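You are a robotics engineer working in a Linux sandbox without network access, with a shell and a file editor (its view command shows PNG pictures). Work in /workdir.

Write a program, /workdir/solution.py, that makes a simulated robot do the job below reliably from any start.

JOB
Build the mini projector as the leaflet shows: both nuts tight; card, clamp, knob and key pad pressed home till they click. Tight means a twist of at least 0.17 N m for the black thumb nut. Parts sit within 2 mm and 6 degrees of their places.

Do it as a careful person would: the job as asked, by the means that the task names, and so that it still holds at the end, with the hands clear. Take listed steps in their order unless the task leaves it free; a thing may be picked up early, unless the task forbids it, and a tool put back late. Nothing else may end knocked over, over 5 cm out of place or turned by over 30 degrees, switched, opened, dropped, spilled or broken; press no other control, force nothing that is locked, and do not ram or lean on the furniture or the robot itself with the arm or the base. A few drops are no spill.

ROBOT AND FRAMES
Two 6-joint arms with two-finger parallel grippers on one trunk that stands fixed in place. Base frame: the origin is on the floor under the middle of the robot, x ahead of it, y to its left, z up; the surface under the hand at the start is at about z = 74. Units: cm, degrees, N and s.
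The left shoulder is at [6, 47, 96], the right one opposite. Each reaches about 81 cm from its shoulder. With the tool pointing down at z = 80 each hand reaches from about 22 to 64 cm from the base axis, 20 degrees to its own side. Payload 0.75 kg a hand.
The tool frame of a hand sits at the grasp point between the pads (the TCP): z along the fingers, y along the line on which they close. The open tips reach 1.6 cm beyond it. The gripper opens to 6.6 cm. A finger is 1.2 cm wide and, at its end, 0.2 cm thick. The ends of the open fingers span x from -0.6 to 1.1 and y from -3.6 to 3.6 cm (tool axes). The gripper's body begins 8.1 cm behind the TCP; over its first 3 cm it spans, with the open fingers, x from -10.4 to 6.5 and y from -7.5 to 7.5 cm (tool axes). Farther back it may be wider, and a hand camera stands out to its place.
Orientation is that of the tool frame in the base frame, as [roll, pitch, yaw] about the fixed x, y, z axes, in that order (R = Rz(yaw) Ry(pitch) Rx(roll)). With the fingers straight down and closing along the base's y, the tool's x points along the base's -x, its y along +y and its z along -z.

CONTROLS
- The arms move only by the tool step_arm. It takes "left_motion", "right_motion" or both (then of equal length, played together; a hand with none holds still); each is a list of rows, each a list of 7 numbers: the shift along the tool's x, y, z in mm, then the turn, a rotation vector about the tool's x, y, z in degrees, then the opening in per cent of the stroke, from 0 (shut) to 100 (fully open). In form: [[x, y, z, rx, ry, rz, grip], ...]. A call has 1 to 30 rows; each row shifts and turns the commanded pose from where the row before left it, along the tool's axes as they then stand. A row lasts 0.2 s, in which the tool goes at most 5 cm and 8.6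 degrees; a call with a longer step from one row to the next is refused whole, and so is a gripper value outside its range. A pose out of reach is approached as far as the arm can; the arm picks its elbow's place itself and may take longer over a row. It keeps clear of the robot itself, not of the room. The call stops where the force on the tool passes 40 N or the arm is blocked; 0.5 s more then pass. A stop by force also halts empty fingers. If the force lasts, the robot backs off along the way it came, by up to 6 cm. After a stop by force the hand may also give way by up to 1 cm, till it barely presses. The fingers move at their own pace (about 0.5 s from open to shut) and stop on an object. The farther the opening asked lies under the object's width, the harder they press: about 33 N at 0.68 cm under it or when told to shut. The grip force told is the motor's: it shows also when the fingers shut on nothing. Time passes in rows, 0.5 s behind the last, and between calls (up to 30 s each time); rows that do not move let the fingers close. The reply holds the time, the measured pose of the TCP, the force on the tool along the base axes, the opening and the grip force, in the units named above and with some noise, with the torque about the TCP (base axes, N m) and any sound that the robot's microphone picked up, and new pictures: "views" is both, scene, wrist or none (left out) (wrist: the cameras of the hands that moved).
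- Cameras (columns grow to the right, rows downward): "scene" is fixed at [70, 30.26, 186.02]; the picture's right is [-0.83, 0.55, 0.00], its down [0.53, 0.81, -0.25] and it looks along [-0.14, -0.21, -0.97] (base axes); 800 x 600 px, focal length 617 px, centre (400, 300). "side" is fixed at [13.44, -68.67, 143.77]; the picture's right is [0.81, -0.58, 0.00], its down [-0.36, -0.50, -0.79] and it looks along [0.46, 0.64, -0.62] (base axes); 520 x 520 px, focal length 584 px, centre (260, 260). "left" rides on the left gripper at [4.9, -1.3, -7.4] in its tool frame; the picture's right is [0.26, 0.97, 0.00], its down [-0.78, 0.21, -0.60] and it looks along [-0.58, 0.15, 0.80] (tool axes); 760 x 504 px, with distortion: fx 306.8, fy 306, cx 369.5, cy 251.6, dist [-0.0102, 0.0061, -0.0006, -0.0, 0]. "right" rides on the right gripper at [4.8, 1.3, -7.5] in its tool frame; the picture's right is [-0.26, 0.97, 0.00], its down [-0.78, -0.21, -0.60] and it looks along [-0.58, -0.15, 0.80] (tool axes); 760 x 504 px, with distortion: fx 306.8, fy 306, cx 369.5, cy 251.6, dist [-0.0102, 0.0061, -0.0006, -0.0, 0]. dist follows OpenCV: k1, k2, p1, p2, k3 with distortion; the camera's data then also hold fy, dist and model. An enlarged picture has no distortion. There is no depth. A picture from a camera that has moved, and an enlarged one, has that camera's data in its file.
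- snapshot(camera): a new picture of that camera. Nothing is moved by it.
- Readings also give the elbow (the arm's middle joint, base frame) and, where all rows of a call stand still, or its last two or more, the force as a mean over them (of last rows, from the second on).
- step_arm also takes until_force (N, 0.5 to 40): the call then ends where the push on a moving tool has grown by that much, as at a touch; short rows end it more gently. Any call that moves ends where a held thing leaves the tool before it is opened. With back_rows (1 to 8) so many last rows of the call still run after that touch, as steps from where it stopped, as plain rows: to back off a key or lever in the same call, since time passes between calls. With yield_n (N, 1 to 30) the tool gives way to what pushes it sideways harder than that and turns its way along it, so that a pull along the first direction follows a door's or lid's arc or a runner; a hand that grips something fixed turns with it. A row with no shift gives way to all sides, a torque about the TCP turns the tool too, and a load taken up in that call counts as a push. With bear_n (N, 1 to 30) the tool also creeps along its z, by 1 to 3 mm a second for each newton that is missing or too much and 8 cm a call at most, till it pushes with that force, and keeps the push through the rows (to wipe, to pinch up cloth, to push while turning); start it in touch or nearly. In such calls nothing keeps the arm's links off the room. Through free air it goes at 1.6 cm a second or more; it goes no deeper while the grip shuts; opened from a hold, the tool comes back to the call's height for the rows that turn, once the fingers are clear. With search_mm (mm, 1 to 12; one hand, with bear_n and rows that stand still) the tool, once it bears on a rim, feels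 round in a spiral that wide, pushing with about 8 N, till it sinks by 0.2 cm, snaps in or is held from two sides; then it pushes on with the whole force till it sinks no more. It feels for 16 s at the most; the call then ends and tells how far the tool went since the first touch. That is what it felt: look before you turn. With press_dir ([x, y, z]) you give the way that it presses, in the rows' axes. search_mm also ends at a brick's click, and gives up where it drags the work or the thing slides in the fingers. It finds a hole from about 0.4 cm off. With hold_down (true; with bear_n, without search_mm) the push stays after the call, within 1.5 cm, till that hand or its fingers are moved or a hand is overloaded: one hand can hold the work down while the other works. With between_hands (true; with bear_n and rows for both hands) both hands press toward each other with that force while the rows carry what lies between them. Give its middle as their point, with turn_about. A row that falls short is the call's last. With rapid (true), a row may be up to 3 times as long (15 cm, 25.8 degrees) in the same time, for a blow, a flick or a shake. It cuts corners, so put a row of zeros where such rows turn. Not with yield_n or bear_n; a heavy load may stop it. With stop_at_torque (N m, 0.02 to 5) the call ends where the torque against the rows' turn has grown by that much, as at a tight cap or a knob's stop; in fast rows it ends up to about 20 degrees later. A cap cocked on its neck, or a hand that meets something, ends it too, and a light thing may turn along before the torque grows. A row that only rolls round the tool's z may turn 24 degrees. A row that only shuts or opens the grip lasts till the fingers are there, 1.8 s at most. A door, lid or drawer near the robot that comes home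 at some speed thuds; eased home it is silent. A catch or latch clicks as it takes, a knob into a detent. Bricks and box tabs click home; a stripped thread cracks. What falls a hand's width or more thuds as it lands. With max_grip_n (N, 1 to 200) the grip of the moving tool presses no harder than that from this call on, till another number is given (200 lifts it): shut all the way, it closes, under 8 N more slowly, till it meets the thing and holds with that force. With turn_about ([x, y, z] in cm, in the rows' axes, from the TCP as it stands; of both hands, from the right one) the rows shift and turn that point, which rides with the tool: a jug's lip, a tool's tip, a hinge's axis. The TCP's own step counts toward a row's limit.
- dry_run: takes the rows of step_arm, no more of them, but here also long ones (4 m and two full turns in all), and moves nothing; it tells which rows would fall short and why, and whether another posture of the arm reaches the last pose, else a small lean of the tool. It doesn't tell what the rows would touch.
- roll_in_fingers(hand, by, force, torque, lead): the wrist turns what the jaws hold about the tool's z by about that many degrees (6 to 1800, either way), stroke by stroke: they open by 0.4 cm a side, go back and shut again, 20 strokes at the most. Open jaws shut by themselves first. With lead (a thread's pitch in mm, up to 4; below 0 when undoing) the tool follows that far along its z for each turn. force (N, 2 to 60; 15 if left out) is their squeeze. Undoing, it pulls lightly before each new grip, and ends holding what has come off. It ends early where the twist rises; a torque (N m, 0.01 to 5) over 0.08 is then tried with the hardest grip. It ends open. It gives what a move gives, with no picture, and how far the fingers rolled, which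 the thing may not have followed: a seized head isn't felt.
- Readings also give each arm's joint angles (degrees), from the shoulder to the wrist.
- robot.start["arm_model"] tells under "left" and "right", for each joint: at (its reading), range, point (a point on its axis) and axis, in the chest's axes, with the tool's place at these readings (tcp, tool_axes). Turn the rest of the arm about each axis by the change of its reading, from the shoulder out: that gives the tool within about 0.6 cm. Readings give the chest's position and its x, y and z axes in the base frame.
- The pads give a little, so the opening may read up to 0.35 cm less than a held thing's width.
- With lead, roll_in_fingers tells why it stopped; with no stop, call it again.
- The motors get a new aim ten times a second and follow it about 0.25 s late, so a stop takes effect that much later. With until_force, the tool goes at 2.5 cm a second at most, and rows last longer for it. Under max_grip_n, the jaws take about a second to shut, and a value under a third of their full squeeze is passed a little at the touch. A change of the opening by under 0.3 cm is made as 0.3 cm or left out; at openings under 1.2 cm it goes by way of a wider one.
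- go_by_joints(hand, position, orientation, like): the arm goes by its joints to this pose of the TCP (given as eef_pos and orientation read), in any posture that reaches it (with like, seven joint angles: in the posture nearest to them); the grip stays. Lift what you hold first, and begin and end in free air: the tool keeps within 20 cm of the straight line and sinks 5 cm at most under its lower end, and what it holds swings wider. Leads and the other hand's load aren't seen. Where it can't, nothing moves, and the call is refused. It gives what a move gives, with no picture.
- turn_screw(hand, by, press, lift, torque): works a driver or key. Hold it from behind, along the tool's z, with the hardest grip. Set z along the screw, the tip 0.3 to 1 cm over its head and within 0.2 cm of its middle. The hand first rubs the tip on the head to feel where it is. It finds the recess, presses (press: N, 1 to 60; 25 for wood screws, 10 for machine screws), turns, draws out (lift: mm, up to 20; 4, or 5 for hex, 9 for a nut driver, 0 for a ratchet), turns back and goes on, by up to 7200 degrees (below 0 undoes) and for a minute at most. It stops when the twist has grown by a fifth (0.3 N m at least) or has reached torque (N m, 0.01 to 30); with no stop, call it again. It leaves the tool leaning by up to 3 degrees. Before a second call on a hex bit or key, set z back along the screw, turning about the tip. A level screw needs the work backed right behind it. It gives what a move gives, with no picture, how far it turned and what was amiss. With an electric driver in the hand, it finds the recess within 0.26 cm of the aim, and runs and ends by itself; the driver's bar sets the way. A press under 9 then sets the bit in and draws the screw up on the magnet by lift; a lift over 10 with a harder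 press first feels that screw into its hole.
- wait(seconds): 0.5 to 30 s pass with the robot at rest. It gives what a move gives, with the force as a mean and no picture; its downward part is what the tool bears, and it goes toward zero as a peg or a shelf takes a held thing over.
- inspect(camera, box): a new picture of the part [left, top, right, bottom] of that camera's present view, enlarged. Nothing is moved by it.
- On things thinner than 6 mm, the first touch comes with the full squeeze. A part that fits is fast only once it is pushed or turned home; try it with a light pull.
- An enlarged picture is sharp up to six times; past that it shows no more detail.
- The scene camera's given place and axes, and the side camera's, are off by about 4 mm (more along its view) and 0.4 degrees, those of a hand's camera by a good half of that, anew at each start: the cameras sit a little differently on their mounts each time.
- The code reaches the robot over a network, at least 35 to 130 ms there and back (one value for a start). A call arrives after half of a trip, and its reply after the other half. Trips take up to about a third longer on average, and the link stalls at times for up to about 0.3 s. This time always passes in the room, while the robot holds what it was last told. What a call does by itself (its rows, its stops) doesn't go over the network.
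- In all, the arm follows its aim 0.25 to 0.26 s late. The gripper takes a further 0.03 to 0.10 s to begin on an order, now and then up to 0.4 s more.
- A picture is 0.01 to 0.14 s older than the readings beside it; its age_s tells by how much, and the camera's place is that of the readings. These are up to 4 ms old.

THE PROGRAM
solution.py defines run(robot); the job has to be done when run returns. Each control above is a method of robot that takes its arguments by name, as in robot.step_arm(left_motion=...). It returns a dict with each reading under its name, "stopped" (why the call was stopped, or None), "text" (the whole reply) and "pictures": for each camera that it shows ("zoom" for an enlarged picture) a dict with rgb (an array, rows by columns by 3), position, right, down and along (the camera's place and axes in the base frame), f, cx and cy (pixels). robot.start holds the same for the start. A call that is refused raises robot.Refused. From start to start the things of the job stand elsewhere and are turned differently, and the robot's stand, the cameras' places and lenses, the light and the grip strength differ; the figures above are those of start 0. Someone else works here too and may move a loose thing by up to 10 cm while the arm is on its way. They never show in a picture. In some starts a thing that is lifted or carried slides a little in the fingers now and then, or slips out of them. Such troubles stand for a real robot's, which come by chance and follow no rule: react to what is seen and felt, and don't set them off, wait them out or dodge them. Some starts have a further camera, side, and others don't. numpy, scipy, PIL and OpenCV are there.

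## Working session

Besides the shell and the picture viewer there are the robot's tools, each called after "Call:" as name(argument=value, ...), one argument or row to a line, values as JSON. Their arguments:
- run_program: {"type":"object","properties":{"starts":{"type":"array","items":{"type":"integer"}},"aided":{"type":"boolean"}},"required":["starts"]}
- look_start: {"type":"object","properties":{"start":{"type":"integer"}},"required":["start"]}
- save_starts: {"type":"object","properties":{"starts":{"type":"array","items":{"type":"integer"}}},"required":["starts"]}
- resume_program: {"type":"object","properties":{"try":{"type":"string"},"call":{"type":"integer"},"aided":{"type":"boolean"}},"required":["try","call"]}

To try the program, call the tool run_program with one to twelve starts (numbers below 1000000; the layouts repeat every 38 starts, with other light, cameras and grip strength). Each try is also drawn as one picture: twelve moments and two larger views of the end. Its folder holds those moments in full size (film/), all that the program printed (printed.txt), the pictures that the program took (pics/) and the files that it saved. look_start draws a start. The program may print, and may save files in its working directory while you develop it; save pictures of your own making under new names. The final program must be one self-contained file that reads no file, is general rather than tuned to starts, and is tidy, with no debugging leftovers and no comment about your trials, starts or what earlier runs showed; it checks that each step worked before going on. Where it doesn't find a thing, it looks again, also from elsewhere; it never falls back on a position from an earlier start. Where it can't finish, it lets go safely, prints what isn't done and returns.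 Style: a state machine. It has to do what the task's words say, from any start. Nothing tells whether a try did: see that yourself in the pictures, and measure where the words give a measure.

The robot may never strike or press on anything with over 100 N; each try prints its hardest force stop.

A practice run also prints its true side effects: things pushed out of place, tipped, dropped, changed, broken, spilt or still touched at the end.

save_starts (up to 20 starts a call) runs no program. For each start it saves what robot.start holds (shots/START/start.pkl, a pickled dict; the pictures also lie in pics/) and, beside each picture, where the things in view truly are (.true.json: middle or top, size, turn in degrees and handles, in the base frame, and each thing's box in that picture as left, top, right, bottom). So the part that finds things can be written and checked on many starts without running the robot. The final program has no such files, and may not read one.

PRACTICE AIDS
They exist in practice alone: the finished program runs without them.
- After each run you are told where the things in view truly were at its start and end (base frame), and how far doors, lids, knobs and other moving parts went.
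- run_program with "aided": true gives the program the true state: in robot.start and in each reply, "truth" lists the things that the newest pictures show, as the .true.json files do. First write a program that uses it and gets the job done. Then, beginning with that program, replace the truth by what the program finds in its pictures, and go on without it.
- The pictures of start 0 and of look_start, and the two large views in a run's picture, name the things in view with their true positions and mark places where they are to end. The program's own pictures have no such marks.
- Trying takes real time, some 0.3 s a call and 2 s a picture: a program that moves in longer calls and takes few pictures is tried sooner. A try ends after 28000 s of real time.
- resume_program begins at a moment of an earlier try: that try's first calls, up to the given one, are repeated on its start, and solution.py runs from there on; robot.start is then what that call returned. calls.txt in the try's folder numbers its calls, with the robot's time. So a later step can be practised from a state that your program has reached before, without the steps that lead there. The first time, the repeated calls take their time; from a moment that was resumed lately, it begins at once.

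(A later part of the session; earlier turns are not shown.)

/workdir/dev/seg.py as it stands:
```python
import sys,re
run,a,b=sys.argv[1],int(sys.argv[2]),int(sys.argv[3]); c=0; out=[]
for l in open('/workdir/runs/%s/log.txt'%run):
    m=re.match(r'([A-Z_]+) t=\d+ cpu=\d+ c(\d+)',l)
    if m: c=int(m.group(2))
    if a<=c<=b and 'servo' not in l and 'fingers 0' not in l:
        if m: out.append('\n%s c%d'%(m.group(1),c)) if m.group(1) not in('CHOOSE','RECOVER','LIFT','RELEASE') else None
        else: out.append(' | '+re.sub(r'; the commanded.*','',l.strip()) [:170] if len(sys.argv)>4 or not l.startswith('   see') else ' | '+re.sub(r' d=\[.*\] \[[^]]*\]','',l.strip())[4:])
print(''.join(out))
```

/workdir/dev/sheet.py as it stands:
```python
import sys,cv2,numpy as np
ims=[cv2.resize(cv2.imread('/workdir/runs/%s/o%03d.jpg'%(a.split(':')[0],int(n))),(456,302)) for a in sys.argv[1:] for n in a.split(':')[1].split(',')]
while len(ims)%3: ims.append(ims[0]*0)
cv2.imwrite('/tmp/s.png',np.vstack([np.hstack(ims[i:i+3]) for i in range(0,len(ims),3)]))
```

```bash
cd /workdir/dev; f() { python seg.py $1 $2 $3 v | sed 's/ d=\[[^]]*\] \[[^]]*\]//g; s/see //g' | grep -v "^APPR" | cut -c1-$4; echo; }; f 040_start80 284 302 400; f 040_start87 445 475 500;  awk '/^GRASP t=.* c493/,/^RECOVER/' ../runs/040_start84/log.txt | cut -c1-200; grep -B3 "^GRASP t=.* c493" ../runs/040_start84/log.txt | cut -c1-200; grep "plan nut" ../runs/040_start84/log.txt
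```

```text
VERIFY c287 | TRUTH c288 blue picture panel [45.8 44.4 76.8] -> [34.2 2.0 77.0] tilt 0 yaw -150.0 | #118 chassis 0.60 err [1 3 1] | VERIFY #119 blue plate snug 0.40 loose 0.42 [-0.7 0.5 1.3] [0.7 1.2 0.3] | SEATED blue plate [0.1 -0.9 0.0] | choose: no way to take the fan
EXAMINE c290 | RIVALS #120 fan r2:0.16 r3:0.13 r0:0.13 [19.5 4.7 77.0] | tilt 125 true 0 [31.6, 43.6, 76.0] | RIVALS #121 fan   | tilt -1 true 0 [31.6, 43.6, 76.0] | examine: the fan is not where it was
SURVEY c297 | enter fan 0.34 [31.5 43.6] -7
EXAMINE c302 | RIVALS #122 fan r0:0.36 [31.5 44.1 76.3] | tilt 8 true 0 [31.6, 43.6, 76.0] | RIVALS #123 fan r0:0.33 r3:0.27 [31.5 44.0 76.4] | tilt 6 true 0 [31.6, 43.6, 76.0] | RIVALS #124 fan r3:0.32 [31.8 43.8 75.5] | tilt 179 true 0 [31.6, 43.6, 76.0]

 | #158 cover 0.59 err [4 2 0]
CARRY c451 | #159 cover 0.56 err [0 0 -2] | #160 chassis 0.00 err [1 2 1] | carry: the chassis is not where it was
SURVEY c454 | enter chassis 0.51 [31.6 8.8] -91 | plan cover right w1.3 lean1->(32,9)25
CARRY c458 | #161 cover 0.57 err [0 0 -2] | #162 chassis 0.37 err [0 2 0]
INSERT c462 | #163 cover 0.49 err [0 2 -2] | DOWN h 1.23 of 1.20 xy[-3.1 -1.4] F[-1 -2 6] RIM | ROCK0 h 1.23 -> 1.12 xy[-1.7 -0.9] F[-0 -2 3] | ROCK1 h 1.12 -> 0.03 xy[1.5 2.8] F[3 4 3] | #164 cover 0.47 err [0 1 -2]
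VERIFY c475 | TRUTH c476 white projector cover [55.3 -32.4 77.4] -> [31.4 8.5 79.0] tilt 0 yaw -91.0 | #165 chassis 0.00 err [1 2 0] | VERIFY #166 cover snug 0.55 loose 0.56 [-1.3 -1.0 -0.8] [-0.3 -0.6 -0.3] | SEATED cover [-0.0 0.0 -0.5]

GRASP t=812 cpu=81 c493
   servo [3.1 -0.3 1.3]
   see #175 nut 0.50 d=[0.4 0.0 -0.6] [0.0 0.5 0.6] err [-4 -3 -1]
grasp: the fingers do not get down to the nut
   servo [2.0 -0.9 0.7] [2.9 -0.2 1.3] [2.6 0.8 1.7] [-2.1 -0.2 -2.5] [3.7 2.3 1.6]
RECOVER t=821 cpu=81 c500
   plan nut right w2.2 lean0->(38,-5)0
APPROACH t=807 cpu=81 c490
   see #174 nut 0.45 d=[1.5 -1.2 -0.5] [-0.0 0.3 9.2] err [-4 -3 -0]
GRASP t=812 cpu=81 c493
   plan nut right w2.2 lean0->(38,-5)0
   plan nut right w2.2 lean0->(38,-5)0
   plan nut right w2.2 lean12->(24,8)12 + left w2.2 lean12->(36,24)12 + left w2.2 lean0->(33,13)0
   plan nut left w2.2 lean12->(36,24)12 + left w2.2 lean0->(33,13)0
   plan nut left w2.2 lean0->(33,13)0
```

```bash
cd /workdir/dev; python sheet.py 040_start83:266,268,107,109 040_start87:160,162 040_start80:120,122,124;  grep "enter" ../runs/040_start80/log.txt | tr -s ' ' | tr '\n' ';'
```

```text
 enter leaflet 0.62 [64.6 -2.4] 1; enter chassis 0.69 [49.0 4.3] -162; enter rack 0.65 [46.8 34.3] -88; enter cover 0.65 [51.9 -29.1] 167; enter lamp 0.67 [47.4 17.8] -145; enter board 0.63 [62.9 26.8] -178; enter funnel 0.63 [38.0 34.9] -51; enter cradle 0.62 [35.8 -15.6] -101; enter clamp 0.62 [47.4 -10.4] 72; enter stand 0.62 [32.4 27.1] 111; enter keypad 0.60 [28.1 -21.0] 154; enter nut 0.59 [42.4 -9.1] -1; enter nut 0.57 [60.3 -16.1] -1; enter speaker 0.57 [40.7 17.4] 9; enter knob 0.45 [32.7 -30.0] 14; enter fan 0.35 [17.7 1.8] 0; enter fan 0.34 [31.5 43.6] -7;
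```

View /tmp/s.png

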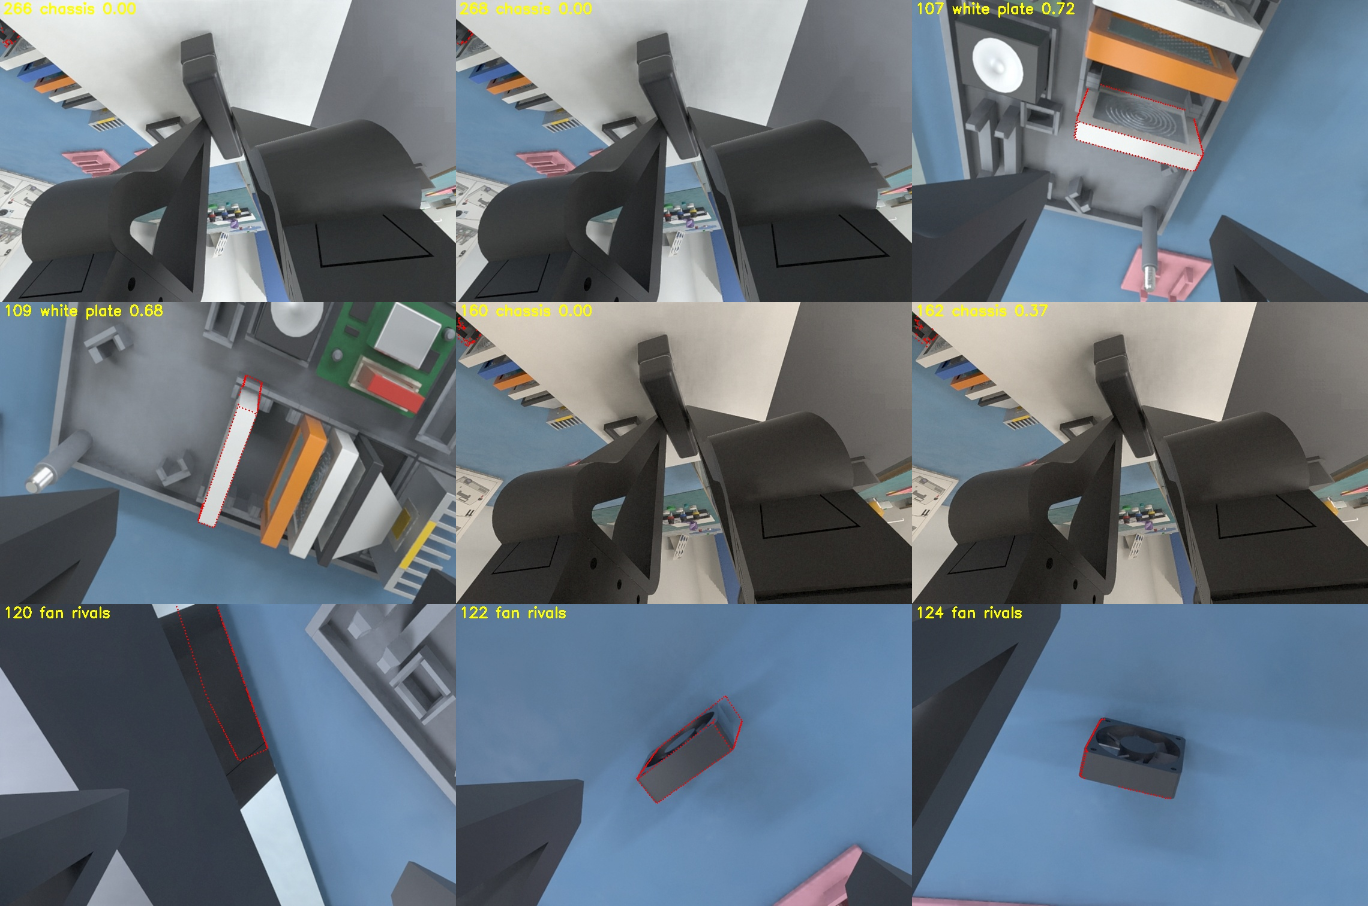

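```bash
cd /workdir; sed -n 1,112p src/40_vision.py; sed -n 1,62p src/50_belief.py
```

```text
# ---------------------------------------------------------------- pictures and model fitting

class View:
    """A distortion-free picture and the frame of its camera (x right, y down, z ahead)."""

    def __init__(self, picture, camera):
        self.rgb = np.ascontiguousarray(picture["rgb"][..., :3])
        self.f = float(picture["f"])
        self.centre = np.array([picture["cx"], picture["cy"]], float) - 0.5
        self.size = np.array(self.rgb.shape[1::-1])
        self.camera, self.levels = camera, {}

    @property
    def pose(self):
        return self.camera.pose

    def pixels(self, local):
        return local[..., :2] / np.maximum(local[..., 2:], 0.05) * self.f + self.centre

    def project(self, points):
        return self.pixels(apply(inv(self.pose), points))

    def inside(self, uv, margin=2):
        return ((uv >= margin) & (uv <= self.size - 1 - margin)).all(-1)

    def on_plane(self, uv, z):
        """Where the rays of these pixels meet a level plane."""
        uv = np.asarray(uv, float)
        rays = np.concatenate([(uv - self.centre) / self.f, np.ones(uv.shape[:-1] + (1,))], -1) @ self.pose[:3, :3].T
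        return self.pose[:3, 3] + rays * ((z - self.pose[2, 3]) / np.minimum(rays[..., 2:], -1e-3))

    def scale_at(self, point):
        """Pixels to the centimetre at this place."""
        return self.f / max(1.0, apply(inv(self.pose), point)[2])

    def frozen(self):
        """This view with its camera fixed where it now is."""
        view = copy.copy(self)
        view.camera = types.SimpleNamespace(pose=self.pose)
        return view

    def shrunk(self, factor):
        rgb = cv2.resize(self.rgb, None, fx=factor, fy=factor, interpolation=cv2.INTER_AREA)
        cx, cy = (self.centre + 0.5) * factor
        return View({"rgb": rgb, "f": self.f * factor, "cx": cx, "cy": cy}, self.camera)

    def tones(self, blur):
        """The picture's log colours, smoothed by so many pixels."""
        blur = round(blur * 2) / 2
        if blur not in self.levels:
            self.levels[blur] = tone(cv2.GaussianBlur(self.rgb.astype(np.float32), (0, 0), blur))
        return self.levels[blur]

    def cloth(self):
        """The tone that the blue table cloth has in this picture."""
        some = self.tones(1.0)[::3, ::3]
        blue = (some[..., 1] < -0.2) & (some[..., 2] < 0.1 - 0.25 * some[..., 1])
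        return np.median(some[blue], axis=0) if blue.mean() > 0.03 else tone(CLOTH)

    def departure(self):
        return self.tones(0.5) - self.cloth

    def table(self):
        """The corners, in the base frame, of as much of the table as the view shows."""
        cloth = (np.linalg.norm(self.departure[..., 1:], axis=2) < 0.16).astype(np.uint8)
        cloth = cv2.morphologyEx(cloth, cv2.MORPH_OPEN, np.ones((7, 7), np.uint8))
        _, labels, stats, _ = cv2.connectedComponentsWithStats(cloth)
        wide = 1 + np.flatnonzero(stats[1:, 4] >= 0.15 * stats[1:, 4].max(initial=1))
        rows, columns = np.nonzero(np.isin(labels, wide)[::2, ::2])
        points = self.on_plane(2.0 * np.c_[columns, rows], TABLE)[:, :2] if len(rows) else np.zeros((0, 2))
        points = points[np.abs(points - (50, 0)).max(1) < 80].astype(np.float32)
        return cv2.convexHull(points)[:, 0] if len(points) else points

    def lookup(self, uv, blur):
        flat = uv.reshape(len(uv), -1, 2).astype(np.float32)
        found = cv2.remap(self.tones(blur), flat, None, cv2.INTER_LINEAR, borderMode=cv2.BORDER_REPLICATE)
        return found.reshape(uv.shape[:-1] + (3,))


def camera_pose(picture):
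    u, _, v = np.linalg.svd(np.array([picture["right"], picture["down"], picture["along"]], float).T)
    T = shift(*picture["position"])
    T[:3, :3] = u @ v
    return T


TONE_AXES = np.array([[0.45, 0.45, 0.45], [0.9, 0.0, -0.9], [-0.55, 1.1, -0.55]], np.float32)


def tone(rgb):
    """Lightness and two colour opponents, on a log scale so that light and colour cast are offsets."""
    logs = np.log(np.asarray(rgb, np.float32) + 10)
    return cv2.transform(logs, TONE_AXES) if logs.ndim == 3 else logs @ TONE_AXES.T


def cast(view, items, uv):
    """What the pixels would show of the (shape, pose) items: item index or -1, face, depth, colour."""
    rays = np.c_[(uv - view.centre) / view.f, np.ones(len(uv))].astype(np.float32)
    depth, owner, face = np.full(len(uv), np.inf, np.float32), np.full(len(uv), -1), np.zeros(len(uv), int)
    if not len(uv):
        return owner, face, depth, np.zeros((0, 3))
    u, v = np.ascontiguousarray(uv.T)
    to_camera = inv(view.pose)
    for k, (shape, pose) in enumerate(items):
        T = to_camera @ pose
        local = apply(T, shape.vertices)
        corners, starts = view.pixels(local), shape.vertex_start[:-1]


# ---------------------------------------------------------------- one Kalman filter for arms, cameras and things

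class Belief:
    """The joint uncertainty of all frames, six error terms each."""

    def __init__(self):
        self.frames, self.cov = [], np.zeros((0, 0))

    def enrol(self, frame):
        self.frames.append(frame)
        self.cov = np.pad(self.cov, (0, 6))
        return slice(len(self.cov) - 6, len(self.cov))

    def update(self, H, innovation, noise):
        gain = np.linalg.solve(H @ self.cov @ H.T + noise, H @ self.cov).T
        self.cov -= gain @ H @ self.cov
        self.cov = (self.cov + self.cov.T) / 2
        change = gain @ innovation
        for frame in self.frames:
            frame.correct(change[frame.slot])


class Frame:
    """A pose relative to a parent frame. Its errors are a shift and a turn in the parent's axes."""

    def __init__(self, belief, parent, local, cov):
        self.belief, self.parent, self.local = belief, parent, local
        self.slot = belief.enrol(self)
        self.loosen(cov)

    @property
    def pose(self):
        return self.parent.pose @ self.local if self.parent else self.local

    def attach(self, parent, pose, cov):
        self.parent, self.local = parent, inv(parent.pose) @ pose if parent else pose
        self.fade(0.0, cov)

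    def loosen(self, cov):
        self.belief.cov[self.slot, self.slot] += cov

    def fade(self, keep, cov):
        self.belief.cov[self.slot] *= keep
        self.belief.cov[:, self.slot] *= keep
        self.loosen((1 - keep ** 2) * cov)

    def correct(self, change):
        origin = self.local[:3, 3]
        self.local = shift(*origin) @ from_twist(change) @ shift(*-origin) @ self.local

    def sway(self):
        """The twist about the base origin that each error term gives this frame."""
        H = self.parent.sway() if self.parent else np.zeros((6, len(self.belief.cov)))
        H[:, self.slot] += adjoint((self.parent.pose if self.parent else np.eye(4)) @ shift(*self.local[:3, 3]))
        return H

    def rides_on(self, other):
        return self.parent is not None and (self.parent is other or self.parent.rides_on(other))
```

```bash
cd /workdir && wc -l src/*.py && ls dev
```

```text
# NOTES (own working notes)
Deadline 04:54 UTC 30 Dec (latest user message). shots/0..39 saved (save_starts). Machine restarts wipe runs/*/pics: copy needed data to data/
     4 src/05_note.py
   180 src/10_geom.py
   108 src/20_shape.py
   323 src/30_parts.py
   298 src/40_vision.py
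    62 src/45_match.py
   153 src/46_hunt.py
    83 src/50_belief.py
   209 src/55_arm.py
   368 src/60_sight.py
   339 src/70_plan.py
   698 src/80_job.py
  2825 total
__pycache__
ba.py
cal1.py
cal2.py
cal3.py
cal4.py
camfix.py
collect1.py
collect2.py
collect3.py
collect4.py
crops.py
ctl.py
ctl2.py
ctl3.py
ctl4.py
ctl5.py
dbg.py
drops.py
ds.py
e1.py
e_col.py
e_hue.py
e_pref.py
e_show.py
ed.py
exp1.py
exp2.py
fake.py
hl.py
hooks.py
lag.py
lag2.py
ld.py
lg.py
lib.py
m2.py
m3.py
m4.py
m5.py
m_ch2.py
m_chassis.py
m_finger.py
m_finger2.py
m_parts.py
m_room.py
mkpairs.py
notes.py
raw.py
rep.py
rims.py
seg.py
sh.py
sheet.py
short.py
simple.py
t1.py
t_cov.py
t_diag.py
t_fall.py
t_fall2.py
t_hunt.py
t_neg.py
t_nov.py
t_plan.py
t_rate.py
t_right.py
t_stuck.py
t_survey.py
truth.py
v_hunt.py
v_neg.py
ver.py
vw.py
```

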